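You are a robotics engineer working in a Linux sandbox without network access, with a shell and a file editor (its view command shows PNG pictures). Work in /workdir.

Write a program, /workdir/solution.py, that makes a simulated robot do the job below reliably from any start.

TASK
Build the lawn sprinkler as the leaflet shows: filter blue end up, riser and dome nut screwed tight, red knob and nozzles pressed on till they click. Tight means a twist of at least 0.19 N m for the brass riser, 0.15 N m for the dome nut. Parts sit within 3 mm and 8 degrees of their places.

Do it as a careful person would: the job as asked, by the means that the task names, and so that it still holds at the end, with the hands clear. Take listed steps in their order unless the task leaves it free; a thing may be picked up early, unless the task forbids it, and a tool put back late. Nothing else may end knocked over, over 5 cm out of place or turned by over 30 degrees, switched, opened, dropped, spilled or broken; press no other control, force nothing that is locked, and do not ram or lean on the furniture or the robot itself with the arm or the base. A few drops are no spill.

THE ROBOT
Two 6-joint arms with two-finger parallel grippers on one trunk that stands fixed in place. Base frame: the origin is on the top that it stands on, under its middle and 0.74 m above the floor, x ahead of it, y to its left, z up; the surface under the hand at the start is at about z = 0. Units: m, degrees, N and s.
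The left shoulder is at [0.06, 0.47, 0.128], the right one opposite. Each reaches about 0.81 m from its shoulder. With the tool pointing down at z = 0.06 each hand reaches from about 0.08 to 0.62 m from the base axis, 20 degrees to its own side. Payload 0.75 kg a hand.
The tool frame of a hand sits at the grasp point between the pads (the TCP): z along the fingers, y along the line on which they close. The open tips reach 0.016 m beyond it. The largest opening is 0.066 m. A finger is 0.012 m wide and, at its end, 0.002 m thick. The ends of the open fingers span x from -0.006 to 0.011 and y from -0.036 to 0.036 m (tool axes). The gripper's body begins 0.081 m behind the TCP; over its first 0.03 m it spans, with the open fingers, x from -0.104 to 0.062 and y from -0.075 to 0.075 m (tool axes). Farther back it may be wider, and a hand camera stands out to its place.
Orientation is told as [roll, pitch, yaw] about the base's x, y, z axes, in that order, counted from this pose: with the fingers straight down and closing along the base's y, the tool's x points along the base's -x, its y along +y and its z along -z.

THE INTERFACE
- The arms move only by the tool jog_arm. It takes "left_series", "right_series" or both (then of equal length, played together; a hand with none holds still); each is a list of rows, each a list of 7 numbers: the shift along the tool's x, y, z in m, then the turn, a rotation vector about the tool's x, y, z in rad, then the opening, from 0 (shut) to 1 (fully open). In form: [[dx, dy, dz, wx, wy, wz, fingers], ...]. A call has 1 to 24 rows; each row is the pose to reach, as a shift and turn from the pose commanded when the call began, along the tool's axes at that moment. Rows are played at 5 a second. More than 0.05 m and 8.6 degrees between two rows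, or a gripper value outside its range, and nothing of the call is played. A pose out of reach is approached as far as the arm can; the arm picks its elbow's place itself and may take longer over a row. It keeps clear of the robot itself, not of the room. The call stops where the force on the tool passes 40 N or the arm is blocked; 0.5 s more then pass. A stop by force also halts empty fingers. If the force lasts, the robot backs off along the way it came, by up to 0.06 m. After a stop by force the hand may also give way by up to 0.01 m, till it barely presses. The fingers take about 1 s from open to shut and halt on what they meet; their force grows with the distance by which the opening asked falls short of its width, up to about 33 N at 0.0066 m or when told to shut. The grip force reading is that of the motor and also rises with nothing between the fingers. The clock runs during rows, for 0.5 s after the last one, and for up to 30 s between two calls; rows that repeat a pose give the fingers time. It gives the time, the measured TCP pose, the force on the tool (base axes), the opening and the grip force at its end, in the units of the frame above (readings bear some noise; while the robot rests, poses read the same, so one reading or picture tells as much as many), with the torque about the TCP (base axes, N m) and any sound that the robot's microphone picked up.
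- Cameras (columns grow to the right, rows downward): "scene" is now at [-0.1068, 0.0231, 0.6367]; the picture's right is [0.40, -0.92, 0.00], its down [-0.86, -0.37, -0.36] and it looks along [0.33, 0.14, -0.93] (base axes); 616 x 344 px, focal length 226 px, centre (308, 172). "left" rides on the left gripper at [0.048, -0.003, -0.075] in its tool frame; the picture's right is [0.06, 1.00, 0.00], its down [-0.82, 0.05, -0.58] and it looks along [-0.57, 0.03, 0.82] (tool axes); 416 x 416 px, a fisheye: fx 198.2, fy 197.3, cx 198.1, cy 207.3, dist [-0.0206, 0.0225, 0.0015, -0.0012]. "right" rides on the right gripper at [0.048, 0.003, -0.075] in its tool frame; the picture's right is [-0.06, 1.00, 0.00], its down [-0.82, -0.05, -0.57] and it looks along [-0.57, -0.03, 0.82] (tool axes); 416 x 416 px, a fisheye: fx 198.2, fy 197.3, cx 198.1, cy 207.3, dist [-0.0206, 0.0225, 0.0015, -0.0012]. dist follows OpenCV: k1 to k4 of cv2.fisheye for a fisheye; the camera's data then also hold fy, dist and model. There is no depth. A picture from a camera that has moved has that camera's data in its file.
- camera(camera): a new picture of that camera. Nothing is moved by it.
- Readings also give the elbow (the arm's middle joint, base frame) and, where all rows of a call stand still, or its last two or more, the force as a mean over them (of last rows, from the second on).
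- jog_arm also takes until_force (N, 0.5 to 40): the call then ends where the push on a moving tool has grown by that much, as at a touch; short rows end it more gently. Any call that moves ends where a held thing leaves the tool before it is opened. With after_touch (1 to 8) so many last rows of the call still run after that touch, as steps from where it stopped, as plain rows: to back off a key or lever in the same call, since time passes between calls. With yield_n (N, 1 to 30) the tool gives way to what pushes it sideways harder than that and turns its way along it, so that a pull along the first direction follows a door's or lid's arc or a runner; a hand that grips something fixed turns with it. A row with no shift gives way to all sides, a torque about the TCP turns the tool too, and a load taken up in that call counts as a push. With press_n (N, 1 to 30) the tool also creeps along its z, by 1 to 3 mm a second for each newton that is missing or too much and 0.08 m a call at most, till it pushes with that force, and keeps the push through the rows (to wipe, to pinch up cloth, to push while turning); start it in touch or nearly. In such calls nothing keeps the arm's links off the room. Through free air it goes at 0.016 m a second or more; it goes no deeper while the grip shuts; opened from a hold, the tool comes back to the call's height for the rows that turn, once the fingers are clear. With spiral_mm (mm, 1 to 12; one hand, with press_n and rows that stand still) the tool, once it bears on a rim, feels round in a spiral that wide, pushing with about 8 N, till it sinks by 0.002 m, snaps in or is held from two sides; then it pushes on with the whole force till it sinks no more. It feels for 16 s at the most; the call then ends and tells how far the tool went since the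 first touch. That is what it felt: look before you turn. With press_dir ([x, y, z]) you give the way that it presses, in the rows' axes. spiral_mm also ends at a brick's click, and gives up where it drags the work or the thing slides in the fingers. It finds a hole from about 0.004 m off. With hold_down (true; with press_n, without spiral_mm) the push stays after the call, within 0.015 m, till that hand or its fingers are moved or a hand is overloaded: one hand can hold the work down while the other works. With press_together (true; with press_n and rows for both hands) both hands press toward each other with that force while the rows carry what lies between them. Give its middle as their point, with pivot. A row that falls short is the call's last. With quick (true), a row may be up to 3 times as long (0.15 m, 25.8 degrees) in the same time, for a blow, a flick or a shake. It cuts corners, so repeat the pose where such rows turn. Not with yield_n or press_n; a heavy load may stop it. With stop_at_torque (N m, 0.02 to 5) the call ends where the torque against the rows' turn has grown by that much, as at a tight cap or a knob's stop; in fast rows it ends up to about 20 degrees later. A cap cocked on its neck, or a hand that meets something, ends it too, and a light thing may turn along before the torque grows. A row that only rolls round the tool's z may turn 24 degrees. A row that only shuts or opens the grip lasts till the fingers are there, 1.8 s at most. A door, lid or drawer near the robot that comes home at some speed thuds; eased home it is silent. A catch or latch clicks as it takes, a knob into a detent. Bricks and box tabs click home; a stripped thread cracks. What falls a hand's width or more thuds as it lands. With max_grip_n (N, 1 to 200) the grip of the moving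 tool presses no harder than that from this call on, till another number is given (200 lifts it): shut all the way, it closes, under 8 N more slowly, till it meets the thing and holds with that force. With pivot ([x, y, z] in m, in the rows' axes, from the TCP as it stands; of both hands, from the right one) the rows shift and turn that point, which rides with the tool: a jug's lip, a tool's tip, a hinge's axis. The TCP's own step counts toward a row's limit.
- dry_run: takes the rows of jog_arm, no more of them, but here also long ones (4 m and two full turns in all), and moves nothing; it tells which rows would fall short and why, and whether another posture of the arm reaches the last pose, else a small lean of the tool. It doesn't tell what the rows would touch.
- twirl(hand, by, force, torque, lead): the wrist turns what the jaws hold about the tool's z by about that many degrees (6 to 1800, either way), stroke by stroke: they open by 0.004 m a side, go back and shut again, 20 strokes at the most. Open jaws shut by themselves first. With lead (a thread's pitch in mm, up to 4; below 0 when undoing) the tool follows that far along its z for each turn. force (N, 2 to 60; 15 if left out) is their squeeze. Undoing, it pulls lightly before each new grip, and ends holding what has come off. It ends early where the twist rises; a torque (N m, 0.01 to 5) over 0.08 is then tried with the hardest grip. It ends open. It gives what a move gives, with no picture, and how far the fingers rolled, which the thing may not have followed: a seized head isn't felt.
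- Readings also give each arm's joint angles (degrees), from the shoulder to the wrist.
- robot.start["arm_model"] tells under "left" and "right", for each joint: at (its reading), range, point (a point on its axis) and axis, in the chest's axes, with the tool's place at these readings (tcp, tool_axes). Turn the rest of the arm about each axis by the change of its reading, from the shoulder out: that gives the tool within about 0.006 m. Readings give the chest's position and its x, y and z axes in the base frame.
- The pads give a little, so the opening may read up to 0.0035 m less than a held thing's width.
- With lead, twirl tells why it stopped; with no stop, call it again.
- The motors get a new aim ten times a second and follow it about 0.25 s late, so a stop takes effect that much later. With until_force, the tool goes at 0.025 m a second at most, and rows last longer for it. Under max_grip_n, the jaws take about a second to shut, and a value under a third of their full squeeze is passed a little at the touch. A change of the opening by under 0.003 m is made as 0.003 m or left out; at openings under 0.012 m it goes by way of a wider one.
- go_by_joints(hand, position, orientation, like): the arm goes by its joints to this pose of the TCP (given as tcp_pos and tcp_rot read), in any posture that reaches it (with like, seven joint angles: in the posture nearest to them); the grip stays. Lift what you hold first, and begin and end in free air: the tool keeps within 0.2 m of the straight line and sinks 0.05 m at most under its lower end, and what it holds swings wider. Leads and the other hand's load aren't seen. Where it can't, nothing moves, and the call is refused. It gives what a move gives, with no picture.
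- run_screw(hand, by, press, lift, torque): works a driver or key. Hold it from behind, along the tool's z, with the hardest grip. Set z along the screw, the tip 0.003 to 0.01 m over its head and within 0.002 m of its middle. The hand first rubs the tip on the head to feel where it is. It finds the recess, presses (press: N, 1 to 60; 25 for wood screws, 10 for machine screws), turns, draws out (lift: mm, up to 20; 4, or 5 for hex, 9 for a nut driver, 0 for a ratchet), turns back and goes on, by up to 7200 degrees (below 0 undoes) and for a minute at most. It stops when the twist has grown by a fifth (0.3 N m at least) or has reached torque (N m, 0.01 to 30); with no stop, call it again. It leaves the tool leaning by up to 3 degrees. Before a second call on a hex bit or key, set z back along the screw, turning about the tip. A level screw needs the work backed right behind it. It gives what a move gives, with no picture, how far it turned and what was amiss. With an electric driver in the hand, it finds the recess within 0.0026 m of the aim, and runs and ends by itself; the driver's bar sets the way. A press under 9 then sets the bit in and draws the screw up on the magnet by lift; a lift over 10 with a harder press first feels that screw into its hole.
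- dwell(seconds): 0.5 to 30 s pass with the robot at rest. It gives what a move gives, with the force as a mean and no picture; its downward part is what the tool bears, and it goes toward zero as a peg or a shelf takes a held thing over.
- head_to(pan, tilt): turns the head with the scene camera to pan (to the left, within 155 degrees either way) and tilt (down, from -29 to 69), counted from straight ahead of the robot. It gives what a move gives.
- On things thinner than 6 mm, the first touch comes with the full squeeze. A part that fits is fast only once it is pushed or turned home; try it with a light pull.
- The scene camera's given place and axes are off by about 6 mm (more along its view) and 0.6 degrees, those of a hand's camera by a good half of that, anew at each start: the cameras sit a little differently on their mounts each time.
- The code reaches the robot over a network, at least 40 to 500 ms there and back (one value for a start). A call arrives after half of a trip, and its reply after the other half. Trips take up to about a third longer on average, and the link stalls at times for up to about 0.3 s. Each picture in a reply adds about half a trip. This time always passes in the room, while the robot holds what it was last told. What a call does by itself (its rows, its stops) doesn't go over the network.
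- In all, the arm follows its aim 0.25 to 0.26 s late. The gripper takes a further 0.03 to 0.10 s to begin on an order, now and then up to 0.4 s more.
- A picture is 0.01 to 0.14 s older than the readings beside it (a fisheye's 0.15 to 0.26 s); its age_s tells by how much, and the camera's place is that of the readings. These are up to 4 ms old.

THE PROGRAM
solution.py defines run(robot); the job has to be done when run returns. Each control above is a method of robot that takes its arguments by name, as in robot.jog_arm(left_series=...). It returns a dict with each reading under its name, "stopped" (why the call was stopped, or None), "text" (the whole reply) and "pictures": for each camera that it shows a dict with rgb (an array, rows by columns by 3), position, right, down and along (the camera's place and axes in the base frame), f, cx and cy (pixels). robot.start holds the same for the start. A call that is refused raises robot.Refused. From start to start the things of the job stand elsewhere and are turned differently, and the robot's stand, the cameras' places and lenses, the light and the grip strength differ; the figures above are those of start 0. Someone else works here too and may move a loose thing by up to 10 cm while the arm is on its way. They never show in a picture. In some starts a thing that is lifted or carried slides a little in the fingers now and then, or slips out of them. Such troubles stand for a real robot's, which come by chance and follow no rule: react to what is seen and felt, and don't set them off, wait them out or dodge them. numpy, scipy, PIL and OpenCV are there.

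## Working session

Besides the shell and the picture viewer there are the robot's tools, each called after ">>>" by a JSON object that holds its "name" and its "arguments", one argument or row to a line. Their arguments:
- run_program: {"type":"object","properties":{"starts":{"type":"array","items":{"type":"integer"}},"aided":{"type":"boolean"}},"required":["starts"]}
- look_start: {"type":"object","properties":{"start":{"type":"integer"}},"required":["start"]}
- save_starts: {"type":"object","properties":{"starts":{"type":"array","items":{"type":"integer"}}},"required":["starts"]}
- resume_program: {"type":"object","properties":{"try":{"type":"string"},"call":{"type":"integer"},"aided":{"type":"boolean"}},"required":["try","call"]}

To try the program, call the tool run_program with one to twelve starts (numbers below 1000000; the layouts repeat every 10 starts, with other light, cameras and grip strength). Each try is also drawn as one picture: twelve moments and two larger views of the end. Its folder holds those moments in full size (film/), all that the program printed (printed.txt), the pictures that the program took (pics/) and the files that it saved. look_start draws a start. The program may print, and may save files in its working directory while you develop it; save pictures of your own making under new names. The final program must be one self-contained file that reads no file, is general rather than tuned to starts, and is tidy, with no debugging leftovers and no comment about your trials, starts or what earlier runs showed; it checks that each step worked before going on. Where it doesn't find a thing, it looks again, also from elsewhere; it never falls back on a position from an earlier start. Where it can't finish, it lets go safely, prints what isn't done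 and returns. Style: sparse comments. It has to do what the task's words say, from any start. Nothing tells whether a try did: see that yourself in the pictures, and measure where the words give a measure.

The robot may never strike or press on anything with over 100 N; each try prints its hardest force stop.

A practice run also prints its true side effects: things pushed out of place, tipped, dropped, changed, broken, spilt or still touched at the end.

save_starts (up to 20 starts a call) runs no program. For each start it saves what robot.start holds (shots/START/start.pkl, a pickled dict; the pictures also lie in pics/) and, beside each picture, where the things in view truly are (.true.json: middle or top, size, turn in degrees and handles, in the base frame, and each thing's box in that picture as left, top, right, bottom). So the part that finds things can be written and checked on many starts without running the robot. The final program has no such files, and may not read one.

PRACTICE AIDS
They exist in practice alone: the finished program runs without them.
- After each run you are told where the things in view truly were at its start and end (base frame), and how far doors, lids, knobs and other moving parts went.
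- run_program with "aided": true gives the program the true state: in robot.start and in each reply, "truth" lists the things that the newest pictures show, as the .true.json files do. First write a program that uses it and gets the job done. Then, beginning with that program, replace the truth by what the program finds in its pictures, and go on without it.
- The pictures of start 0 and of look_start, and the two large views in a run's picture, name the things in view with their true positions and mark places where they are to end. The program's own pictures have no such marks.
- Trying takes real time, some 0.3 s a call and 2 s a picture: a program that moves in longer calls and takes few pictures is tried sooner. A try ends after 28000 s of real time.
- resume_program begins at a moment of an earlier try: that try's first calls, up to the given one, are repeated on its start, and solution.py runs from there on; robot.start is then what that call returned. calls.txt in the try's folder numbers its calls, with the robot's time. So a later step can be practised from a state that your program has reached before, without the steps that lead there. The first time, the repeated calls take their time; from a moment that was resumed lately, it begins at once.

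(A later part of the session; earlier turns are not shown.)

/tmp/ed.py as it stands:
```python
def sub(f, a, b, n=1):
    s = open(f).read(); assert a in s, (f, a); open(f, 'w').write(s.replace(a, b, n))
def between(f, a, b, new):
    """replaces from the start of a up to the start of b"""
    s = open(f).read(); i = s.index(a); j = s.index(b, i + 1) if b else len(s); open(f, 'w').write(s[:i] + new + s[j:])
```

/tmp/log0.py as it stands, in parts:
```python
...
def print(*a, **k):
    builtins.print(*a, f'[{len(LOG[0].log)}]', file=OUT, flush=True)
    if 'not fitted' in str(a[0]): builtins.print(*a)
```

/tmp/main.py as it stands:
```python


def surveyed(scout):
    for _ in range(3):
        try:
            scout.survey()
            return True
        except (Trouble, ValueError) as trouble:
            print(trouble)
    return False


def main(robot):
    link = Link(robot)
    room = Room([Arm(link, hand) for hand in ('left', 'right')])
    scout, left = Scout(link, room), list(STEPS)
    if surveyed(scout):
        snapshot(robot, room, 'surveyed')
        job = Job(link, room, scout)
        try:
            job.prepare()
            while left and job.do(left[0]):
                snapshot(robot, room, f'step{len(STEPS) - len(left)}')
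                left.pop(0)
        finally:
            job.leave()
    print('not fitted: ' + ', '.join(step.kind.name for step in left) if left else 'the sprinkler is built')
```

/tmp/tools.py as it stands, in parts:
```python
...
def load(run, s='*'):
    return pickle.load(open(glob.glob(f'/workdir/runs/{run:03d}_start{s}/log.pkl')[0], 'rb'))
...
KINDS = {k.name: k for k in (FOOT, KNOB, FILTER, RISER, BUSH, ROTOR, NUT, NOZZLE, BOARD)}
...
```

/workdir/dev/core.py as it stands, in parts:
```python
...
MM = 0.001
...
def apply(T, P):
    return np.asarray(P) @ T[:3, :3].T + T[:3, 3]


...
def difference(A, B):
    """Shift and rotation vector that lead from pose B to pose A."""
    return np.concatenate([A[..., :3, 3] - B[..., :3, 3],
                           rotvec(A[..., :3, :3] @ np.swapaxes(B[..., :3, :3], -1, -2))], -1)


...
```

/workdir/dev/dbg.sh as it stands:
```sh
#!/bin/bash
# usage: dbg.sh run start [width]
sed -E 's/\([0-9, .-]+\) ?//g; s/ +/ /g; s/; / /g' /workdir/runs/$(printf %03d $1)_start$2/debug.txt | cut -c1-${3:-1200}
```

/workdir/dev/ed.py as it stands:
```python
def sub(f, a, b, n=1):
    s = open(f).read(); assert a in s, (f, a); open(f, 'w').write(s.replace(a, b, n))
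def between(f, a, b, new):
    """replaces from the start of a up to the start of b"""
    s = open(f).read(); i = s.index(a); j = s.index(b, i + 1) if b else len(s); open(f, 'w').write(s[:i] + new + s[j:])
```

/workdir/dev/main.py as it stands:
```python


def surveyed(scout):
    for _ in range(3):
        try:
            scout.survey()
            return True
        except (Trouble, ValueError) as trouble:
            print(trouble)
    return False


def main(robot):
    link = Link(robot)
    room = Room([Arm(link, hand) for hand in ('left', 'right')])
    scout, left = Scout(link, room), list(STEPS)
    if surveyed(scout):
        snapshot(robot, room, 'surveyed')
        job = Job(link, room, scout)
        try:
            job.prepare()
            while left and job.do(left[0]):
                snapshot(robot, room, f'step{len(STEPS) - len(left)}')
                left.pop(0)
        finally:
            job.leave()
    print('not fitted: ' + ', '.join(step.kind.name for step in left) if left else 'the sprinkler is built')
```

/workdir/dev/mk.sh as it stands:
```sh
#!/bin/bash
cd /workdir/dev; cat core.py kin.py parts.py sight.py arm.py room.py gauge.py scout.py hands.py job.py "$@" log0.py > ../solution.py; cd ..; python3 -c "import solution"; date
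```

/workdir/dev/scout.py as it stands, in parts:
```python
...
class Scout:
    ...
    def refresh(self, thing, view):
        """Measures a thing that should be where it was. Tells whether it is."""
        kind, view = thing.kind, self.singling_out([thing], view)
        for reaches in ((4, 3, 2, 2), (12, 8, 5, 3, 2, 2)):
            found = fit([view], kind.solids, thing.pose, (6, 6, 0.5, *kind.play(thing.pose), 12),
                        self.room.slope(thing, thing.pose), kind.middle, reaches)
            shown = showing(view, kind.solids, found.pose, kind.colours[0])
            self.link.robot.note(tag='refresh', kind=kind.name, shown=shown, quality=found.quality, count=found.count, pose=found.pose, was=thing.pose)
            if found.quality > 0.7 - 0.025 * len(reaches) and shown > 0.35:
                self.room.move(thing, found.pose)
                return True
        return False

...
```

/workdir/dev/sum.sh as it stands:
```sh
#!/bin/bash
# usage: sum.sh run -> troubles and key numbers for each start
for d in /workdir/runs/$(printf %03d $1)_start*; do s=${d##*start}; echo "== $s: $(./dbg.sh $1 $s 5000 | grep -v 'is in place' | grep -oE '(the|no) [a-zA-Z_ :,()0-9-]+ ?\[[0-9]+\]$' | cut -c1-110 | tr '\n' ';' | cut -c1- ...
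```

```bash
cd /workdir/dev; cat log0.py tools.py | head -150; cat notes2.py | head -50; grep -n "def difference" -A8 core.py; grep -n "^def fit" -A50 core.py
```

```text
import pickle, time
class Log:
    def __init__(s, robot):
        s._r = robot; s.start = robot.start; s.Refused = robot.Refused; s.log = [('start', {}, robot.start)]; s.calls = 0
    def __getattr__(s, n):
        f = getattr(s._r, n)
        def g(**kw):
            s.calls += 1
            r = f(**kw); s.log.append((n, kw, r)); return r
        return g
    def note(s, **kw): s.log.append(('note', kw, {}))
    def save(s): pickle.dump(s.log, open('log.pkl', 'wb'))
def snapshot(robot, room, name, **more):
    robot.note(tag='state', name=name, call=robot.calls, leaflet=room.leaflet, more=more,
               arms=[dict(shoulder=a.chain.shoulder, offset=a.offset, mount=a.mount, aim=a.aim, slack=a.slack, opening=a.opening) for a in room.arms],
               things=[dict(vars(t), kind=t.kind.name, base=None if t.base is None else room.things.index(t.base)) for t in room.things])
def run(robot):
    np.set_printoptions(precision=2, suppress=True, linewidth=180)
    robot = Log(robot); LOG.append(robot)
    try: main(robot)
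    finally: robot.save()
def unplain(v):
    if isinstance(v, tuple): return np.array(v[1])
    if isinstance(v, dict): return {k: unplain(x) for k, x in v.items()}
    if isinstance(v, list): return [unplain(x) for x in v]
    return v
def restore(robot):
    st = unplain(STATE); link = Link(robot); arms = []
    robot.calls = st['call']
    kinds = {k.name: k for k in (FOOT, KNOB, FILTER, RISER, BUSH, ROTOR, NUT, NOZZLE, BOARD)}
    for hand, d in zip(('left', 'right'), st['arms']):
        link.reading = dict(robot.start, pictures={hand: dict(rgb=np.full((8, 8, 3), 99), position=[0, 0, 0], right=X, down=Y, along=Z, f=1, cx=1, cy=1)})
        a = Arm(link, hand); a.chain = Chain(d['shoulder'], a.stated.sense)
        for k in ('offset', 'mount', 'aim', 'slack', 'opening'): setattr(a, k, d[k])
        arms.append(a)
    room = Room(arms); room.leaflet = st['leaflet']
    for d in st['things']:
        t = Thing(kinds[d['kind']], d['pose']); vars(t).update({k: v for k, v in d.items() if k != 'kind'}); room.things.append(t)
    for t in room.things: t.base = None if t.base is None else room.things[t.base]
    return link, room, Scout(link, room), st['more']
def truth(robot, name):
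    T = next(r['truth'] for n, kw, r in robot.log[::-1] if r.get('truth'))
    return [(t['centre'], t['yaw'], t['tilt']) for t in (T if isinstance(T, list) else T['things']) if name in t['name']]
def show(arm, *names):
    r = arm.link.reading
    if not r.get('truth'): return
    T = r['truth'] if isinstance(r['truth'], list) else r['truth']['things']
    debug(*[(*(np.array(t['centre']) * 1000).round().astype(int).tolist(), int(t['yaw']), t['tilt']) for n in names for t in T if n in t['name'] and (t['centre'][2] > 0.02)])
import builtins
OUT = open('debug.txt', 'w') if __name__ != 'solution' else None
LOG = []
def debug(*a): builtins.print(*a, end='; ', file=OUT, flush=True)
def print(*a, **k):
    builtins.print(*a, f'[{len(LOG[0].log)}]', file=OUT, flush=True)
    if 'not fitted' in str(a[0]): builtins.print(*a)
import numpy as np, cv2, pickle, glob, json
from scipy.spatial.transform import Rotation as Rot
from scipy.optimize import least_squares
def load(run, s='*'):
    return pickle.load(open(glob.glob(f'/workdir/runs/{run:03d}_start{s}/log.pkl')[0], 'rb'))
def grid(ims, n, path='/tmp/a.png'):
    ims = list(ims)
    h = max(i.shape[0] for i in ims); w = max(i.shape[1] for i in ims)
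    ims = [cv2.copyMakeBorder(i, 0, h - i.shape[0], 0, w - i.shape[1], cv2.BORDER_CONSTANT) for i in ims]
    while len(ims) % n: ims.append(ims[0] * 0)
    g = np.vstack([np.hstack(ims[i:i + n]) for i in range(0, len(ims), n)])
    cv2.imwrite(path, g[:, :, ::-1])
def up(im, k): return cv2.resize(np.ascontiguousarray(im), None, fx=k, fy=k, interpolation=cv2.INTER_CUBIC)
from core import *
def draw(view, items, k=4, box=None, idx=None, reach=None, flip=True, all_edges=False):
    im = up(view.rgb.astype(np.uint8), k)
    for i in (range(len(items)) if idx is None else idx):
        if not any(s.traced for s in items[i][0]): continue
        P, px, nrm, col = outline(view, items, i)
        for q in px: cv2.circle(im, tuple(np.round(((q + 0.5) * k - 0.5) * 16).astype(int)), 14, (255, 0, 255), -1, cv2.LINE_AA, 4)
        if reach and len(px):
            off, w = find_edges(view, px, nrm, col, reach)
            for q, ww in zip(px + off[:, None] * nrm, w):
                if ww > 0.15: cv2.circle(im, tuple(np.round(((q + 0.5) * k - 0.5) * 16).astype(int)), 10, (0, 255, 255), -1, cv2.LINE_AA, 4)
    if box: im = im[box[1] * k:box[3] * k, box[0] * k:box[2] * k]
    return im[::-1, ::-1] if flip else im
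def devfit(views, make, x0, reaches=(12, 8, 5, 3, 2, 2), prior=None, scale=None, verbose=False):
    """make(x) -> for each view a list of items. Geometry may depend on x: residual = distance of edge points to new outline."""
    from scipy.spatial import cKDTree
    x = np.array(x0, float)
    for reach in reaches:
        obs = []
        for v, items in zip(views, make(x)):
            for i in range(len(items)):
                if not any(s.traced for s in items[i][0]): continue
                P, px, nrm, col = outline(v, items, i)
                if len(px) == 0: continue
                off, w = find_edges(v, px, nrm, col, reach)
                ok = w > 0.15
                obs.append((views.index(v), i, px[ok], nrm[ok], off[ok], w[ok], P[ok], items[i]))
        def raw(v, item):
            solids, T = item; P = []; D = []
            for s in solids:
                if s.traced:
                    A = T @ s.T; p, d = s.contour(inv(A)[:3, 3], 2.0 * np.linalg.norm(apply(A, s.centre)) / v.f[0]); P.append(apply(A, p)); D.append(d @ A[:3, :3].T)
            return np.vstack(P), np.vstack(D)
        def res(y):
            M = make(y); out = []
            for vi, i, px, nrm, off, w, P0, _ in obs:
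                P, D = raw(views[vi], M[vi][i])
                j = cKDTree(P).query(P0)[1]
                Q = P[j] + D[j] * ((P0 - P[j]) * D[j]).sum(1, keepdims=True)
                out.append(((views[vi].project(Q) - px) * nrm).sum(1) - off)
            return np.concatenate(out)
        r0 = res(x); W = np.concatenate([o[5] for o in obs])
        J = np.column_stack([np.clip((res(x + np.eye(len(x))[k] * 0.02) - r0) / 0.02, -8, 8) for k in range(len(x))])
        dx = np.zeros(len(x)); pw = np.full(len(x), 1e-3) if prior is None else 1 / np.array(prior, float) ** 2
        for it in range(8):
            r = r0 + J @ dx; c = max(0.35, reach / (2 + 2 * it))
            w = W / (1 + (r / c) ** 2)
            H = J.T @ (J * w[:, None]) / 0.5 + np.diag(pw)
            dx = -np.linalg.solve(H, J.T @ (w * r0) / 0.5 + pw * (x - x0))
        x = x + dx
        if verbose: print(reach, len(r), np.median(np.abs(r)).round(3))
    return x, np.sqrt(np.diag(np.linalg.inv(H))), np.median(np.abs(r))
def mt(x): return frame(np.array(x[:3]) * MM, Rot.from_rotvec(np.radians(x[3:6])).as_matrix())
np.set_printoptions(precision=2, suppress=True, linewidth=180)
for _f in ('kin','parts','sight','arm','room','gauge','scout','hands','job'): exec(open(f'/workdir/dev/{_f}.py').read())
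CH = {'left': Chain([0.06, 0.47, 0.128], -1), 'right': Chain([0.06, -0.47, 0.128], 1)}
PAL = np.array([[0,0,0],[0,255,0],[255,255,0],[255,0,0],[255,130,0],[0,80,255],[255,255,255],[150,60,160],[30,30,70],[0,0,0]], float)
def classes(v): return (v.colour @ PAL).clip(0, 255).astype(np.uint8)
def start(s): return pickle.load(open(f'/workdir/shots/{s}/start.pkl', 'rb'))
def plot(series, w=420, h=300, title=''):
    im = np.full((h, w, 3), 255, np.uint8); allv = np.concatenate([np.asarray(s) for s in series]); lo, hi = allv.min() - 1e-3, allv.max() + 1e-3
    for s, c in zip(series, [(200, 0, 0), (0, 0, 220), (0, 150, 0), (150, 0, 150), (0, 0, 0), (200, 150, 0)]):
        P = np.column_stack([10 + np.arange(len(s)) * (w - 20) / (len(s) - 1), h - 10 - (np.asarray(s) - lo) / (hi - lo) * (h - 35)]).astype(np.int32)
        cv2.polylines(im, [P], False, c, 1, cv2.LINE_AA)
        for p in P: cv2.circle(im, tuple(map(int, p)), 2, c, -1)
    cv2.putText(im, f'{title} range {hi - lo:.2f}', (5, 15), 0, 0.5, (0, 0, 0)); return im
KINDS = {k.name: k for k in (FOOT, KNOB, FILTER, RISER, BUSH, ROTOR, NUT, NOZZLE, BOARD)}
class FakeLink:
    def __init__(s, L): s.reading = L[0][2]; s.robot = s; s.L = L
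    def note(s, **k): pass
def state(L, name=None):
    return [kw for n, kw, r in L if n == 'note' and kw.get('tag') == 'state' and name in (None, kw['name'])][-1]
def arms_of(L, st=None):
    st = st or state(L); link = FakeLink(L); out = {}
    for hand, d in zip(('left', 'right'), st['arms']):
        a = Arm.__new__(Arm); side = 1 if hand == 'left' else -1
        a.link, a.hand, a.stated = link, hand, CH[hand]; a.chain = Chain(d['shoulder'], -side); a.offset, a.mount, a.load, a.opening = d['offset'], d['mount'], None, 1.0
        out[hand] = a
    return out
def view_at(L, arms, i):
    """The hand view of log entry i (a camera call)."""
    a = arms[L[i][1]['camera']]
"""usage: notes2.py run start first last [kind] -> vision notes"""
from tools import *
import sys
def tr(r,name):
    T=r.get('truth')
    if not T: return ''
    T=T if isinstance(T,list) else T['things']
    return [(np.round(np.array(t['centre'])*1000).astype(int).tolist(),int(t['yaw']),t['tilt']) for t in T if name in t['name']]
L=load(int(sys.argv[1]),sys.argv[2]); name=sys.argv[5] if len(sys.argv)>5 else '@'
for i in range(int(sys.argv[3]),int(sys.argv[4])):
    n,kw,r=L[i]
    if n=='camera': print(i,kw['camera'],tr(r,name))
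    elif n=='note' and kw['tag'] in('spot','refresh','mark','foot','inhand') and (name=='@' or name in kw.get('kind','')):
        print('  ',kw['tag'],kw.get('kind',''),*[f'{k}={np.round(kw[k],2)}' for k in('score','shown','quality','count') if k in kw],(kw['pose'][:3,3]*1000).round(1) if 'pose' in kw else '', (kw['was'][:3,3]*1000).round(1) if 'was' in kw else '')
    elif n!='note' and r['stopped']: print(i,n,r['stopped'])
52:def difference(A, B):
53-    """Shift and rotation vector that lead from pose B to pose A."""
54-    return np.concatenate([A[..., :3, 3] - B[..., :3, 3],
55-                           rotvec(A[..., :3, :3] @ np.swapaxes(B[..., :3, :3], -1, -2))], -1)
56-
57-
58-def twist(x):
59-    return frame(x[:3], Rot.from_rotvec(x[3:]).as_matrix())
60-
```

```bash
cd /workdir/dev; export PYTHONPATH=$PYTHONPATH:.; cat > rf.py <<'E'
from tools import *
import sys, os
for run in map(int, sys.argv[1:]):
    for d in sorted(glob.glob(f'/workdir/runs/{run:03d}_start*/log.pkl')):
        L = pickle.load(open(d, 'rb')); s = d.split('start')[1].split('/')[0]; T = None; k = 0; tot = 0
        for i, (n, kw, r) in enumerate(L):
            if n == 'camera': T = r.get('truth'); k = 0
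            if n == 'note' and kw.get('tag') == 'refresh':
                k += 1; tot += 1
                thr = 0.6 if k == 1 else 0.55
                if not (kw['quality'] > thr and kw['shown'] > 0.35) and kw['quality'] > 0.3 and kw['shown'] > 0.2:
                    dd = difference(kw['pose'], kw['was'])
                    err = ''
                    if T:
                        TT = T if isinstance(T, list) else T['things']
                        m = apply(kw['pose'], KINDS[kw['kind']].middle) if kw['kind'] in KINDS else kw['pose'][:3, 3]
                        c = [np.linalg.norm((np.array(t['centre']) - m)[:2]) for t in TT if kw['kind'].split()[-1] in t['name']]
                        err = round(min(c) * 1000, 1) if c else 'gone'
                    print(run, s, i, k, kw['kind'], f"q {kw['quality']:.2f} sh {kw['shown']:.2f} n {kw['count']:.0f} mv {np.linalg.norm(dd[:3]) * 1000:.1f} {np.degrees(np.linalg.norm(dd[3:])):.1f} err", err)
E
ls -d ../runs/05[1-5]* | tr '\n' ' '; timeout 550 python3 rf.py 55 49 | head -70
```

```text
../runs/051_start101 ../runs/052_start101 ../runs/052_start107 ../runs/052_start110 ../runs/052_start114 ../runs/053_start101 ../runs/053_start107 ../runs/053_start110 ../runs/053_start114 ../runs/054_start120 ../runs/054_start121 ../runs/054_start122 ../runs/054_start123 ../runs/054_start124 ../runs/054_start125 ../runs/054_start126 ../runs/054_start127 ../runs/054_start128 ../runs/054_start129 ../runs/055_start130 ../runs/055_start132 ../runs/055_start133 ../runs/055_start134 ../runs/055_start135 ../runs/055_start136 ../runs/055_start137 ../runs/055_start138 ../runs/055_start139 55 130 456 1 riser q 0.59 sh 0.88 n 247 mv 0.7 0.0 err 2.7
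55 138 943 1 rotor q 0.53 sh 0.64 n 432 mv 1.0 0.0 err 17.1
55 138 944 2 rotor q 0.53 sh 0.64 n 432 mv 1.0 0.0 err 17.1
55 138 970 1 rotor q 0.49 sh 0.59 n 365 mv 0.5 0.1 err 17.1
55 138 971 2 rotor q 0.50 sh 0.59 n 365 mv 0.5 0.1 err 17.1
55 138 995 1 rotor q 0.48 sh 0.59 n 366 mv 0.2 0.0 err 17.3
55 138 996 2 rotor q 0.48 sh 0.59 n 365 mv 0.2 0.0 err 17.3
55 138 1020 1 rotor q 0.58 sh 0.66 n 361 mv 0.4 0.1 err 17.3
```

```bash
cd /workdir/dev; export PYTHONPATH=$PYTHONPATH:.; python3 - <<'E'
from ed import *
sub('scout.py', """            if found.quality > 0.7 - 0.025 * len(reaches) and shown > 0.35:
""", """            stayed = found.count > 150 and np.linalg.norm((found.pose - thing.pose)[:3, 3]) < 2 * MM
            if found.quality > (0.42 if stayed else 0.7 - 0.025 * len(reaches)) and shown > 0.35:
""")
E
grep -n "stayed" scout.py; ./mk.sh main.py
```

```text
84:            stayed = found.count > 150 and np.linalg.norm((found.pose - thing.pose)[:3, 3]) < 2 * MM
85:            if found.quality > (0.42 if stayed else 0.7 - 0.025 * len(reaches)) and shown > 0.35:
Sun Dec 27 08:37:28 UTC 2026
```

>>> {"name": "run_program", "arguments": {
  "starts": [133,138,135,132,120,124],
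  "aided": true
}}

```text
start 133: the program ran to its end; ended at 2405 s after 1277 calls; force stops 0; side effects: none; picture: runs/056_start133/film.png
truly, at the start (base frame, m): sprinkler foot middle [0.492, 0.08, 0.023], turned 46.0 degrees; water filter middle [0.457, -0.297, 0.018], turned -145.0 degrees; nylon bush middle [0.564, -0.182, 0.018], turned 109.0 degrees; nylon bush middle [0.548, -0.135, 0.018], turned 109.0 degrees; sprinkler rotor middle [0.097, 0.114, 0.016], turned 140.0 degrees; brass riser middle [0.374, -0.136, 0.013], turned -65.0 degrees; spray nozzle middle [0.291, 0.295, 0.008], turned -30.0 degrees; spray nozzle middle [0.075, 0.234, 0.008], turned -43.0 degrees; spray nozzle middle [0.313, 0.107, 0.008], turned -23.0 degrees; dome nut middle [0.526, -0.283, 0.012], turned 86.0 degrees; flow knob middle [0.406, -0.237, 0.008], turned 100.0 degrees; leaflet middle [0.257, -0.372, 0.133], turned 130.0 degrees; parts board middle [0.547, -0.133, 0.01], turned 109.0 degrees
truly, at the end (base frame, m): sprinkler foot middle [0.466, 0.099, 0.023], turned 34.0 degrees; nylon bush middle [0.45, 0.087, 0.134], turned 96.0 degrees; sprinkler rotor middle [0.465, 0.095, 0.118], turned -65.0 degrees; brass riser middle [0.449, 0.088, 0.091], turned -117.0 degrees; spray nozzle middle [0.444, 0.02, 0.138], turned 80.0 degrees; spray nozzle middle [0.394, 0.126, 0.137], turned 101.0 degrees; spray nozzle middle [0.511, 0.116, 0.137], turned 133.0 degrees; dome nut middle [0.449, 0.088, 0.151], turned 75.0 degrees; flow knob middle [0.5, 0.122, 0.044], turned -131.0 degrees; leaflet middle [0.257, -0.372, 0.133], turned 130.0 degrees

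start 138: the program ran to its end; ended at 2529 s after 1252 calls; force stops 0; side effects: none; picture: runs/056_start138/film.png
truly, at the start (base frame, m): sprinkler foot middle [0.291, 0.113, 0.023], turned -103.0 degrees; water filter middle [0.038, -0.141, 0.018], turned -26.0 degrees; nylon bush middle [0.108, -0.168, 0.018], turned 92.0 degrees; nylon bush middle [0.107, -0.118, 0.018], turned 92.0 degrees; sprinkler rotor middle [0.009, 0.271, 0.016], turned 147.0 degrees; brass riser middle [0.287, -0.371, 0.013], turned -149.0 degrees; spray nozzle middle [0.215, 0.282, 0.008], turned 121.0 degrees; spray nozzle middle [0.06, 0.124, 0.008], turned -175.0 degrees; spray nozzle middle [0.321, 0.274, 0.008], turned 87.0 degrees; dome nut middle [0.193, -0.333, 0.012], turned 75.0 degrees; flow knob middle [-0.008, -0.297, 0.008], turned 178.0 degrees
truly, at the end (base frame, m): sprinkler foot middle [0.29, 0.115, 0.023], turned -103.0 degrees; nylon bush middle [0.294, 0.136, 0.134], turned 116.0 degrees; sprinkler rotor middle [0.293, 0.119, 0.118], turned 177.0 degrees; brass riser middle [0.294, 0.135, 0.091], turned 119.0 degrees; spray nozzle middle [0.237, 0.172, 0.137], turned 63.0 degrees; spray nozzle middle [0.291, 0.068, 0.137], turned -41.0 degrees; spray nozzle middle [0.355, 0.167, 0.137], turned 116.0 degrees; dome nut middle [0.294, 0.135, 0.151], turned -91.0 degrees; flow knob middle [0.28, 0.075, 0.044], turned 139.0 degrees

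start 135: the program ran to its end; ended at 2060 s after 1148 calls; force stops 0; side effects: none; picture: runs/056_start135/film.png
truly, at the start (base frame, m): sprinkler foot middle [0.318, 0.022, 0.023], turned -44.0 degrees; water filter middle [0.299, -0.126, 0.018], turned -99.0 degrees; nylon bush middle [0.531, -0.18, 0.018], turned 127.0 degrees; nylon bush middle [0.501, -0.139, 0.018], turned 127.0 degrees; sprinkler rotor middle [0.133, 0.171, 0.016], turned -128.0 degrees; brass riser middle [0.518, -0.263, 0.013], turned -54.0 degrees; spray nozzle middle [0.16, 0.34, 0.008], turned 23.0 degrees; spray nozzle middle [0.075, 0.01, 0.008], turned -69.0 degrees; spray nozzle middle [0.099, 0.345, 0.008], turned 23.0 degrees; dome nut middle [0.598, -0.139, 0.012], turned 161.0 degrees; flow knob middle [0.397, -0.219, 0.008], turned -31.0 degrees; leaflet middle [0.183, -0.297, 0.133], turned 150.0 degrees
truly, at the end (base frame, m): sprinkler foot middle [0.318, 0.025, 0.023], turned -43.0 degrees; nylon bush middle [0.302, 0.039, 0.134], turned 171.0 degrees; sprinkler rotor middle [0.318, 0.034, 0.118], turned -110.0 degrees; brass riser middle [0.303, 0.039, 0.091], turned 121.0 degrees; spray nozzle middle [0.25, -0.004, 0.137], turned 33.0 degrees; spray nozzle middle [0.29, 0.106, 0.137], turned -29.0 degrees; spray nozzle middle [0.366, 0.017, 0.137], turned 126.0 degrees; dome nut middle [0.303, 0.039, 0.151], turned -13.0 degrees; flow knob middle [0.348, -0.003, 0.044], turned -109.0 degrees

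start 132: the program ran to its end; ended at 1809 s after 1076 calls; force stops 0; side effects: none; picture: runs/056_start132/film.png
truly, at the start (base frame, m): sprinkler foot middle [0.296, 0.021, 0.023], turned 43.0 degrees; sprinkler rotor middle [0.11, 0.235, 0.016], turned -124.0 degrees; brass riser middle [0.376, -0.125, 0.013], turned -168.0 degrees; spray nozzle middle [0.486, 0.055, 0.008], turned -156.0 degrees; spray nozzle middle [0.387, 0.159, 0.008], turned -126.0 degrees; spray nozzle middle [0.138, 0.115, 0.008], turned 35.0 degrees; dome nut middle [0.52, -0.396, 0.012], turned -43.0 degrees; flow knob middle [0.461, -0.276, 0.008], turned 24.0 degrees
truly, at the end (base frame, m): sprinkler foot middle [0.295, 0.019, 0.023], turned 41.0 degrees; nylon bush middle [0.279, 0.005, 0.134], turned -91.0 degrees; sprinkler rotor middle [0.295, 0.002, 0.118], turned -102.0 degrees; brass riser middle [0.279, 0.005, 0.091], turned 117.0 degrees; spray nozzle middle [0.233, -0.045, 0.137], turned 161.0 degrees; spray nozzle middle [0.257, 0.07, 0.137], turned 22.0 degrees; spray nozzle middle [0.345, -0.008, 0.137], turned 78.0 degrees; dome nut middle [0.279, 0.005, 0.151], turned -87.0 degrees; flow knob middle [0.326, 0.046, 0.044], turned 22.0 degrees

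start 120: the program ran to its end; ended at 1736 s after 1086 calls; force stops 0; side effects: none; picture: runs/056_start120/film.png
truly, at the start (base frame, m): sprinkler foot middle [0.157, 0.073, 0.023], turned -90.0 degrees; water filter middle [0.09, -0.241, 0.018], turned -89.0 degrees; nylon bush middle [0.354, -0.164, 0.018], turned 108.0 degrees; nylon bush middle [0.339, -0.117, 0.018], turned 108.0 degrees; sprinkler rotor middle [0.313, 0.336, 0.016], turned -76.0 degrees; brass riser middle [0.03, -0.11, 0.013], turned -17.0 degrees; spray nozzle middle [0.278, 0.195, 0.008], turned -6.0 degrees; spray nozzle middle [0.196, 0.524, 0.008], turned 153.0 degrees; spray nozzle middle [0.201, 0.211, 0.008], turned 16.0 degrees; dome nut middle [0.346, 0.085, 0.012], turned -105.0 degrees; flow knob middle [0.216, -0.259, 0.008], turned -132.0 degrees; parts board middle [0.338, -0.115, 0.01], turned 108.0 degrees
truly, at the end (base frame, m): sprinkler foot middle [0.196, 0.089, 0.023], turned -88.0 degrees; nylon bush middle [0.195, 0.11, 0.134], turned 128.0 degrees; sprinkler rotor middle [0.199, 0.127, 0.118], turned -12.0 degrees; brass riser middle [0.195, 0.11, 0.091], turned -180.0 degrees; spray nozzle middle [0.13, 0.089, 0.137], turned -16.0 degrees; spray nozzle middle [0.245, 0.065, 0.137], turned 56.0 degrees; spray nozzle middle [0.209, 0.176, 0.137], turned -176.0 degrees; dome nut middle [0.195, 0.11, 0.151], turned 178.0 degrees; flow knob middle [0.198, 0.048, 0.044], turned -172.0 degrees

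start 124: the program ran to its end; ended at 1912 s after 1110 calls; force stops 0; side effects: none; picture: runs/056_start124/film.png
truly, at the start (base frame, m): sprinkler foot middle [0.418, 0.098, 0.023], turned 34.0 degrees; water filter middle [0.279, 0.137, 0.007], turned -26.0 degrees; nylon bush middle [0.22, -0.199, 0.018], turned 35.0 degrees; nylon bush middle [0.261, -0.17, 0.018], turned 35.0 degrees; sprinkler rotor middle [0.5, 0.338, 0.016], turned 36.0 degrees; brass riser middle [0.278, -0.008, 0.013], turned -57.0 degrees; spray nozzle middle [0.43, -0.111, 0.008], turned 7.0 degrees; spray nozzle middle [0.658, 0.294, 0.008], turned -145.0 degrees; dome nut middle [0.176, -0.021, 0.012], turned 37.0 degrees; flow knob middle [0.191, 0.107, 0.008], turned -102.0 degrees; parts board middle [0.263, -0.169, 0.01], turned 35.0 degrees
truly, at the end (base frame, m): sprinkler foot middle [0.418, 0.099, 0.023], turned 34.0 degrees; nylon bush middle [0.401, 0.087, 0.134], turned 49.0 degrees; sprinkler rotor middle [0.418, 0.088, 0.118], turned -86.0 degrees; brass riser middle [0.401, 0.087, 0.091], turned -178.0 degrees; spray nozzle middle [0.372, 0.026, 0.137], turned 6.0 degrees; spray nozzle middle [0.469, 0.092, 0.137], turned 41.0 degrees; spray nozzle middle [0.363, 0.143, 0.137], turned 119.0 degrees; dome nut middle [0.401, 0.087, 0.151], turned -160.0 degrees; flow knob middle [0.452, 0.122, 0.044], turned -41.0 degrees
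```

```bash
cd /workdir/dev; ./sum.sh 56; for s in 133 138 120; do ./dbg.sh 56 $s 6000 | grep -E "riser is in|nut is in" | sed -E 's/.*left/left/' | cut -c1-700; done
```

```text
== 120: the sprinkler is built [1810];
== 124: the sprinkler is built [1844];
== 132: the sprinkler is built [1785];
== 133: the rotor is not where it was [970];the sprinkler is built [2130];
== 135: the sprinkler is built [1905];
== 138: the nozzle is not where it was [1889];the sprinkler is built [2091];
left [ 0.4 -0.3 12. ] felt [0.1 1. 6.2] r 289 4.4 r 299 2.4 r 299 0.2 -40:0.35 -41:0.39 r 184 1.5 135:0.39  rise -0.0 0.67 the riser is in place [787]
left [0. 0.1 6.5] felt [-0.2 -0.6 3.8] r 269 -0.3 r 299 3.1 r 299 3.5 r 299 4.5 r 299 1.6 r 299 -2.0 r 299 -1.1 41:0.21 40:0.21 39:0.26 38:0.26 37:0.27 36:0.29 35:0.26 33:0.20 32:0.08 30:0.03 27:0.02 24:0.11 22:0.16 20:0.21 19:0.21 18:0.23 17:0.20 16:0.19 14:0.15 13:0.26 12:0.25 11:0.29 r 133 -9.8 125:0.15 123:0.23 122:0.26 121:0.19 120:0.20 119:0.15 118:0.21 116:0.20 115:0.16 114:0.12 112:0.11 110:0.13 107:0.02 104:0.01 101:-0.01 97:-0.01 94:0.31  rise 0.1 0.69 the dome nut is in place [1612]
left [-0.2 -0. 6.4] r 179 4.6 r 299 4.2 r 299 2.0 -151:0.40 r 296 0.6 144:0.39  rise 0.0 0.58 the riser is in place [813]
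left [ 0.4 -0.1 7. ] felt [ 0.4 -0.2 6.8] r 159 5.9 r 299 4.7 r 299 4.2 r 299 3.0 r 299 1.0 r 299 1.3 r 299 -1.4 -53:0.28 -54:0.30 r 200 -0.7 121:0.27 120:0.32  rise -1.0 0.71 the dome nut is in place [1534]
left [ 0.1 -0.6 5.8] r 254 4.0 r 299 2.2 r 299 1.5 -75:0.30 -76:0.41 r 226 1.6 100:0.69  rise -0.3 0.68 the riser is in place [674]
left [-0.1 -0.1 6. ] felt [-0.1 -0.1 5.3] r 314 3.6 r 299 5.1 r 299 3.7 r 299 3.6 r 299 1.8 r 304 -0.5 r 299 0.1 119:0.16 117:0.07 114:0.11 112:0.21 111:0.20 110:0.21 110:0.23 108:0.24 108:0.25 106:0.24 106:0.26 105:0.23 103:0.28 103:0.32 r 45 -1.5 97:0.34  rise -0.1 0.83 the dome nut is in place [1319]
```

```bash
cd /workdir/dev; export PYTHONPATH=$PYTHONPATH:.; cat arm.py
```

```text
# ---------------------------------------------------------------- moving an arm

JAW = 0.066
STIFFNESS = np.array([1.25, 4.4, 4.0, 0.5, 1.7, 0.18])  # N m for each degree that a joint trails


class Trouble(Exception):
    """Something went wrong that a new attempt may mend."""


class Halt(Trouble):
    """A move ended before its last row."""


class Link:
    """The robot, its latest readings and the clicks heard so far."""

    def __init__(self, robot):
        self.robot, self.reading, self.clicks = robot, robot.start, 0

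    def call(self, name, **arguments):
        try:
            self.reading = getattr(self.robot, name)(**arguments)
        except self.robot.Refused as refusal:
            raise Trouble(f'{name} was refused: {refusal}') from None
        heard = self.reading['text'].partition('heard')[2].partition('\n')[0]
        self.clicks += 'click' in heard or 'snap' in heard
        return self.reading

    def picture(self, camera):
        return View(self.robot.camera(camera=camera)['pictures'][camera])


class Arm:
    """Postures and poses are the true ones, but for `read`, `goal` and `aim`, which are the motors'."""

    def __init__(self, link, hand):
        side = 1 if hand == 'left' else -1
        self.link, self.hand = link, hand
        self.stated = Chain([0.06, 0.47 * side, 0.128], -side)
        self.chain, self.offset = self.stated, np.zeros(6)
        self.mount = inv(self.stated.fk(self.read)) @ View(link.reading['pictures'][hand]).pose
        self.opening, self.load, self.grasp, self.held = 1.0, None, None, None
        self.aim = self.slack = None

    @property
    def read(self):
        """The joint readings, sharpened by those of the tool's pose."""
        q = read_joints(self.link.reading, self.hand)
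        weight = np.repeat([15.0, 1.0], 3)
        J = self.stated.jacobian(q) * weight[:, None]
        miss = difference(read_pose(self.link.reading, self.hand), self.stated.fk(q)) * weight
        return q + np.degrees(np.linalg.solve(J.T @ J + np.eye(6), J.T @ miss))

    @property
    def q(self):
        return self.read + self.offset

    @property
    def pose(self):
        return self.chain.fk(self.q)

    @property
    def end(self):
        """Where the lower end of the held thing is."""
        return apply(self.pose, self.grasp[:3, 3])

    @property
    def gap(self):
        return self.link.reading[self.hand + '_finger_gap']

    @property
    def empty(self):
        return self.gap < 4 * MM

    @property
    def force(self):
        return np.array(self.link.reading[self.hand + '_wrist_force'])

    @property
    def torque(self):
        """What the last joint exerts, clockwise as seen from behind the hand."""
        return -float(np.dot(self.link.reading[self.hand + '_moment'], read_pose(self.link.reading, self.hand)[:3, 2]))

    def lag(self, q):
        """How far each joint trails its aim for its weight, and how far either way for its friction."""
        points, axes, T = self.stated.joints(q)
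        elbow, wrist, tip = ((np.cross(p - points, -Z) * axes).sum(1) for p in (points[2], points[4], T[:3, 3]))
        sag = [0, -1.1 * elbow[1] - 1.3 * wrist[1] - 0.7 * tip[1], 0.05 - 1.9 * wrist[2] - 0.3 * tip[2],
               -2.7 * tip[3], -1.8 * tip[4], 0]
        drag = [0.22, 0.15 + 1.15 * abs(wrist[1]), 0.18 + 0.9 * abs(wrist[2]), 0.15, 0.1 + 1.1 * abs(tip[4]), 0.3]
        return np.array(sag), np.array(drag)

    def sync(self):
        """Makes the commanded pose known, at the start and after a stop."""
        self.slack = np.zeros(6)
        self.aim = self.read + self.lag(self.read)[0]
        T = self.stated.fk(self.aim)
        self.link.call('go_by_joints', hand=self.hand, position=T[:3, 3].tolist(),
                       orientation=Rot.from_matrix(T[:3, :3] @ DOWN).as_euler('xyz', degrees=True).tolist(),
                       like=np.insert(self.aim, 2, 0).tolist())

    def rows(self, aims):
        D = inv(self.stated.fk(self.aim)) @ self.stated.fk(aims)
        rows = np.column_stack([D[:, :3, 3], rotvec(D[:, :3, :3]), np.full(len(D), self.opening)])
        return {self.hand + '_series': rows.tolist()}

    def play(self, aims, **options):
        for k in range(0, len(aims), 24):
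            part = np.array(aims[k:k + 24])
            reply = self.link.call('jog_arm', **self.rows(part), **options)
            self.aim = part[-1]
            if reply['stopped'] or 'as far as the arm can' in reply['text']:
                self.sync()
                raise Halt(f'the {self.hand} arm was held up: {reply["stopped"] or "out of reach"}')

    def drive(self, postures, push=np.zeros(3), rest=2):
        """Goes through postures, a row each; `push` is a force to exert at the end."""
        aims, last = [], self.read
        for goal in np.array(postures) - self.offset:
            sag, drag = self.lag(goal)
            self.slack = np.clip(self.slack + 4 * (goal - last), -drag, drag)
            aims.append(goal + sag + self.slack)
            last = goal
        aims[-1] = aims[-1] + self.chain.jacobian(postures[-1])[:3].T @ push / STIFFNESS
        aims = [self.aim] + aims
        d = difference(self.stated.fk(aims[1:]), self.stated.fk(aims[:-1]))
        counts = (np.linalg.norm(d.reshape(-1, 2, 3), axis=2) // [0.046, 0.14] + 1).max(1).astype(int)
        self.play([aim for a, b, n in zip(aims, aims[1:], counts) for aim in np.linspace(a, b, n + 1)[1:]]
                  + aims[-1:] * rest)

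    def nudge(self, shift):
        """A small shift with no turn commanded, which the motors follow best."""
        drag = 0.8 * self.lag(self.read)[1]
        gain = np.degrees(np.linalg.inv(self.stated.jacobian(self.aim))[:, :3])
        effect = np.radians(self.chain.jacobian(self.q)[:3])
        slack, step = np.clip(self.slack, -drag, drag), shift
        for _ in range(40):
            moved = slack + gain @ step - np.clip(slack + gain @ step, -drag, drag)
            step = step + 0.7 * (shift - effect @ moved)
        aims = self.stated.ik(shifted(self.stated.fk(self.aim), np.array([step, step])))
        if leeway(aims).min() < -3:
            raise Trouble(f'the {self.hand} arm cannot reach')
        self.slack = np.clip(slack + aims[-1] - self.aim, -drag, drag)
        self.play(aims)

    def follow(self, path, pace=0.04):
        """Follows a densely sampled path, by at most `pace` a row, easing in and out."""
        T = self.chain.fk(path)
        d = difference(T[1:], T[:-1])
        effort = np.maximum.reduce([np.linalg.norm(d[:, :3], axis=1) / pace, np.linalg.norm(d[:, 3:], axis=1) / 0.12,
                                    np.abs(np.diff(path, axis=0)).max(1) / 10])
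        run = np.r_[0, np.cumsum(effort + 1e-9)]
        steps = np.cumsum(np.r_[0.6, np.ones(int(run[-1])), 0.4]) if run[-1] > 0.6 else np.ones(1)
        self.drive(np.column_stack([np.interp(steps / steps[-1] * run[-1], run, v) for v in path.T]))

    def line(self, start, end, count=12):
        d = difference(end, start) * np.linspace(0, 1, count)[:, None]
        return self.chain.ik(frame(start[:3, 3] + d[:, :3], Rot.from_rotvec(d[:, 3:]).as_matrix() @ start[:3, :3]))

    def glide(self, pose, pace=0.012):
        path = self.line(self.pose, pose)
        if leeway(path).min() < -2.5:
            raise Trouble(f'the {self.hand} arm cannot reach')
        self.follow(path, pace)

    def centre(self, point, tip, axes=(1, 1, 0)):
        """Shifts along the given axes till the point `tip` of the tool is at `point`."""
        for _ in range(5):
            miss = (point - apply(self.pose, tip)) * axes
            self.link.robot.note(tag='creep', miss=miss, strain=-1)
            if np.linalg.norm(miss / [0.6, 0.6, 1.2]) < MM:
                return
            self.nudge(0.7 * miss)

    def feel(self, force):
        """Bears down on a rim and feels round for the hole."""
        down = self.stated.jacobian(self.read)[:3] @ np.linalg.solve(self.chain.jacobian(self.q), np.r_[-Z, 0, 0, 0])
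        self.link.call('jog_arm', **self.rows([self.aim] * 3), press_n=force, spiral_mm=3,
                       press_dir=(unit(down) @ self.stated.fk(self.aim)[:3, :3]).tolist())
        self.sync()

    def close_in(self, pose, tip, way=-Z, patience=3 * MM):
        """Creeps along `way` till the point `tip` of the tool is where `pose` has it, or till it is held up.

        Returns the distance that is left."""
        def miss():
            return apply(pose, tip) - apply(self.pose, tip)

        strain, whole, idle = 0.0, miss() @ way, self.force
        while miss() @ way > 0.4 * MM and strain < (patience if np.linalg.norm(self.force - idle) < 16 else MM):
            before = miss()
            left = before @ way
            stride = min(left + 0.2 * MM, np.clip(min(left / 4, (whole - left) / 3), 1.2 * MM, 3 * MM))
            self.nudge((0.6 if strain < MM else 0.2) * (before - left * way) + stride * way)
            short = stride - (left - miss() @ way)
            strain = strain + min(short, stride) if short > stride / 2 else max(0.0, 0.7 * strain + short)
            self.link.robot.note(tag='creep', miss=miss(), strain=strain)
        return miss() @ way

    def push(self, force):
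        self.drive([self.q], -force * Z, 3)

    def roll(self, degrees, pace, rest=0, **options):
        """Turns the hand about its own axis, clockwise as seen from behind."""
        steps = np.linspace(0, degrees, int(abs(degrees) / pace) + 2)[1:]
        aims = self.aim + np.r_[steps, [degrees] * rest][:, None] * self.chain.sense * np.eye(6)[5]
        for part in np.array_split(aims, int(abs(degrees) / 150) + 1):
            self.play(part, **options)

    def grip(self, gap, **options):
        self.opening = float(np.clip(gap / JAW, 0, 1))
        self.play([self.aim] * 2, **options)

    def look(self):
        """A picture from the hand, with the camera where it truly is."""
        view = self.link.picture(self.hand)
        view.pose = self.pose @ self.mount
        view.clutter = [(fingers(self.gap), inv(self.mount))]
        view.hide(fingers(self.gap), self.pose)
        if self.load:
            self.load.pose = self.pose @ self.grasp
        return view
```

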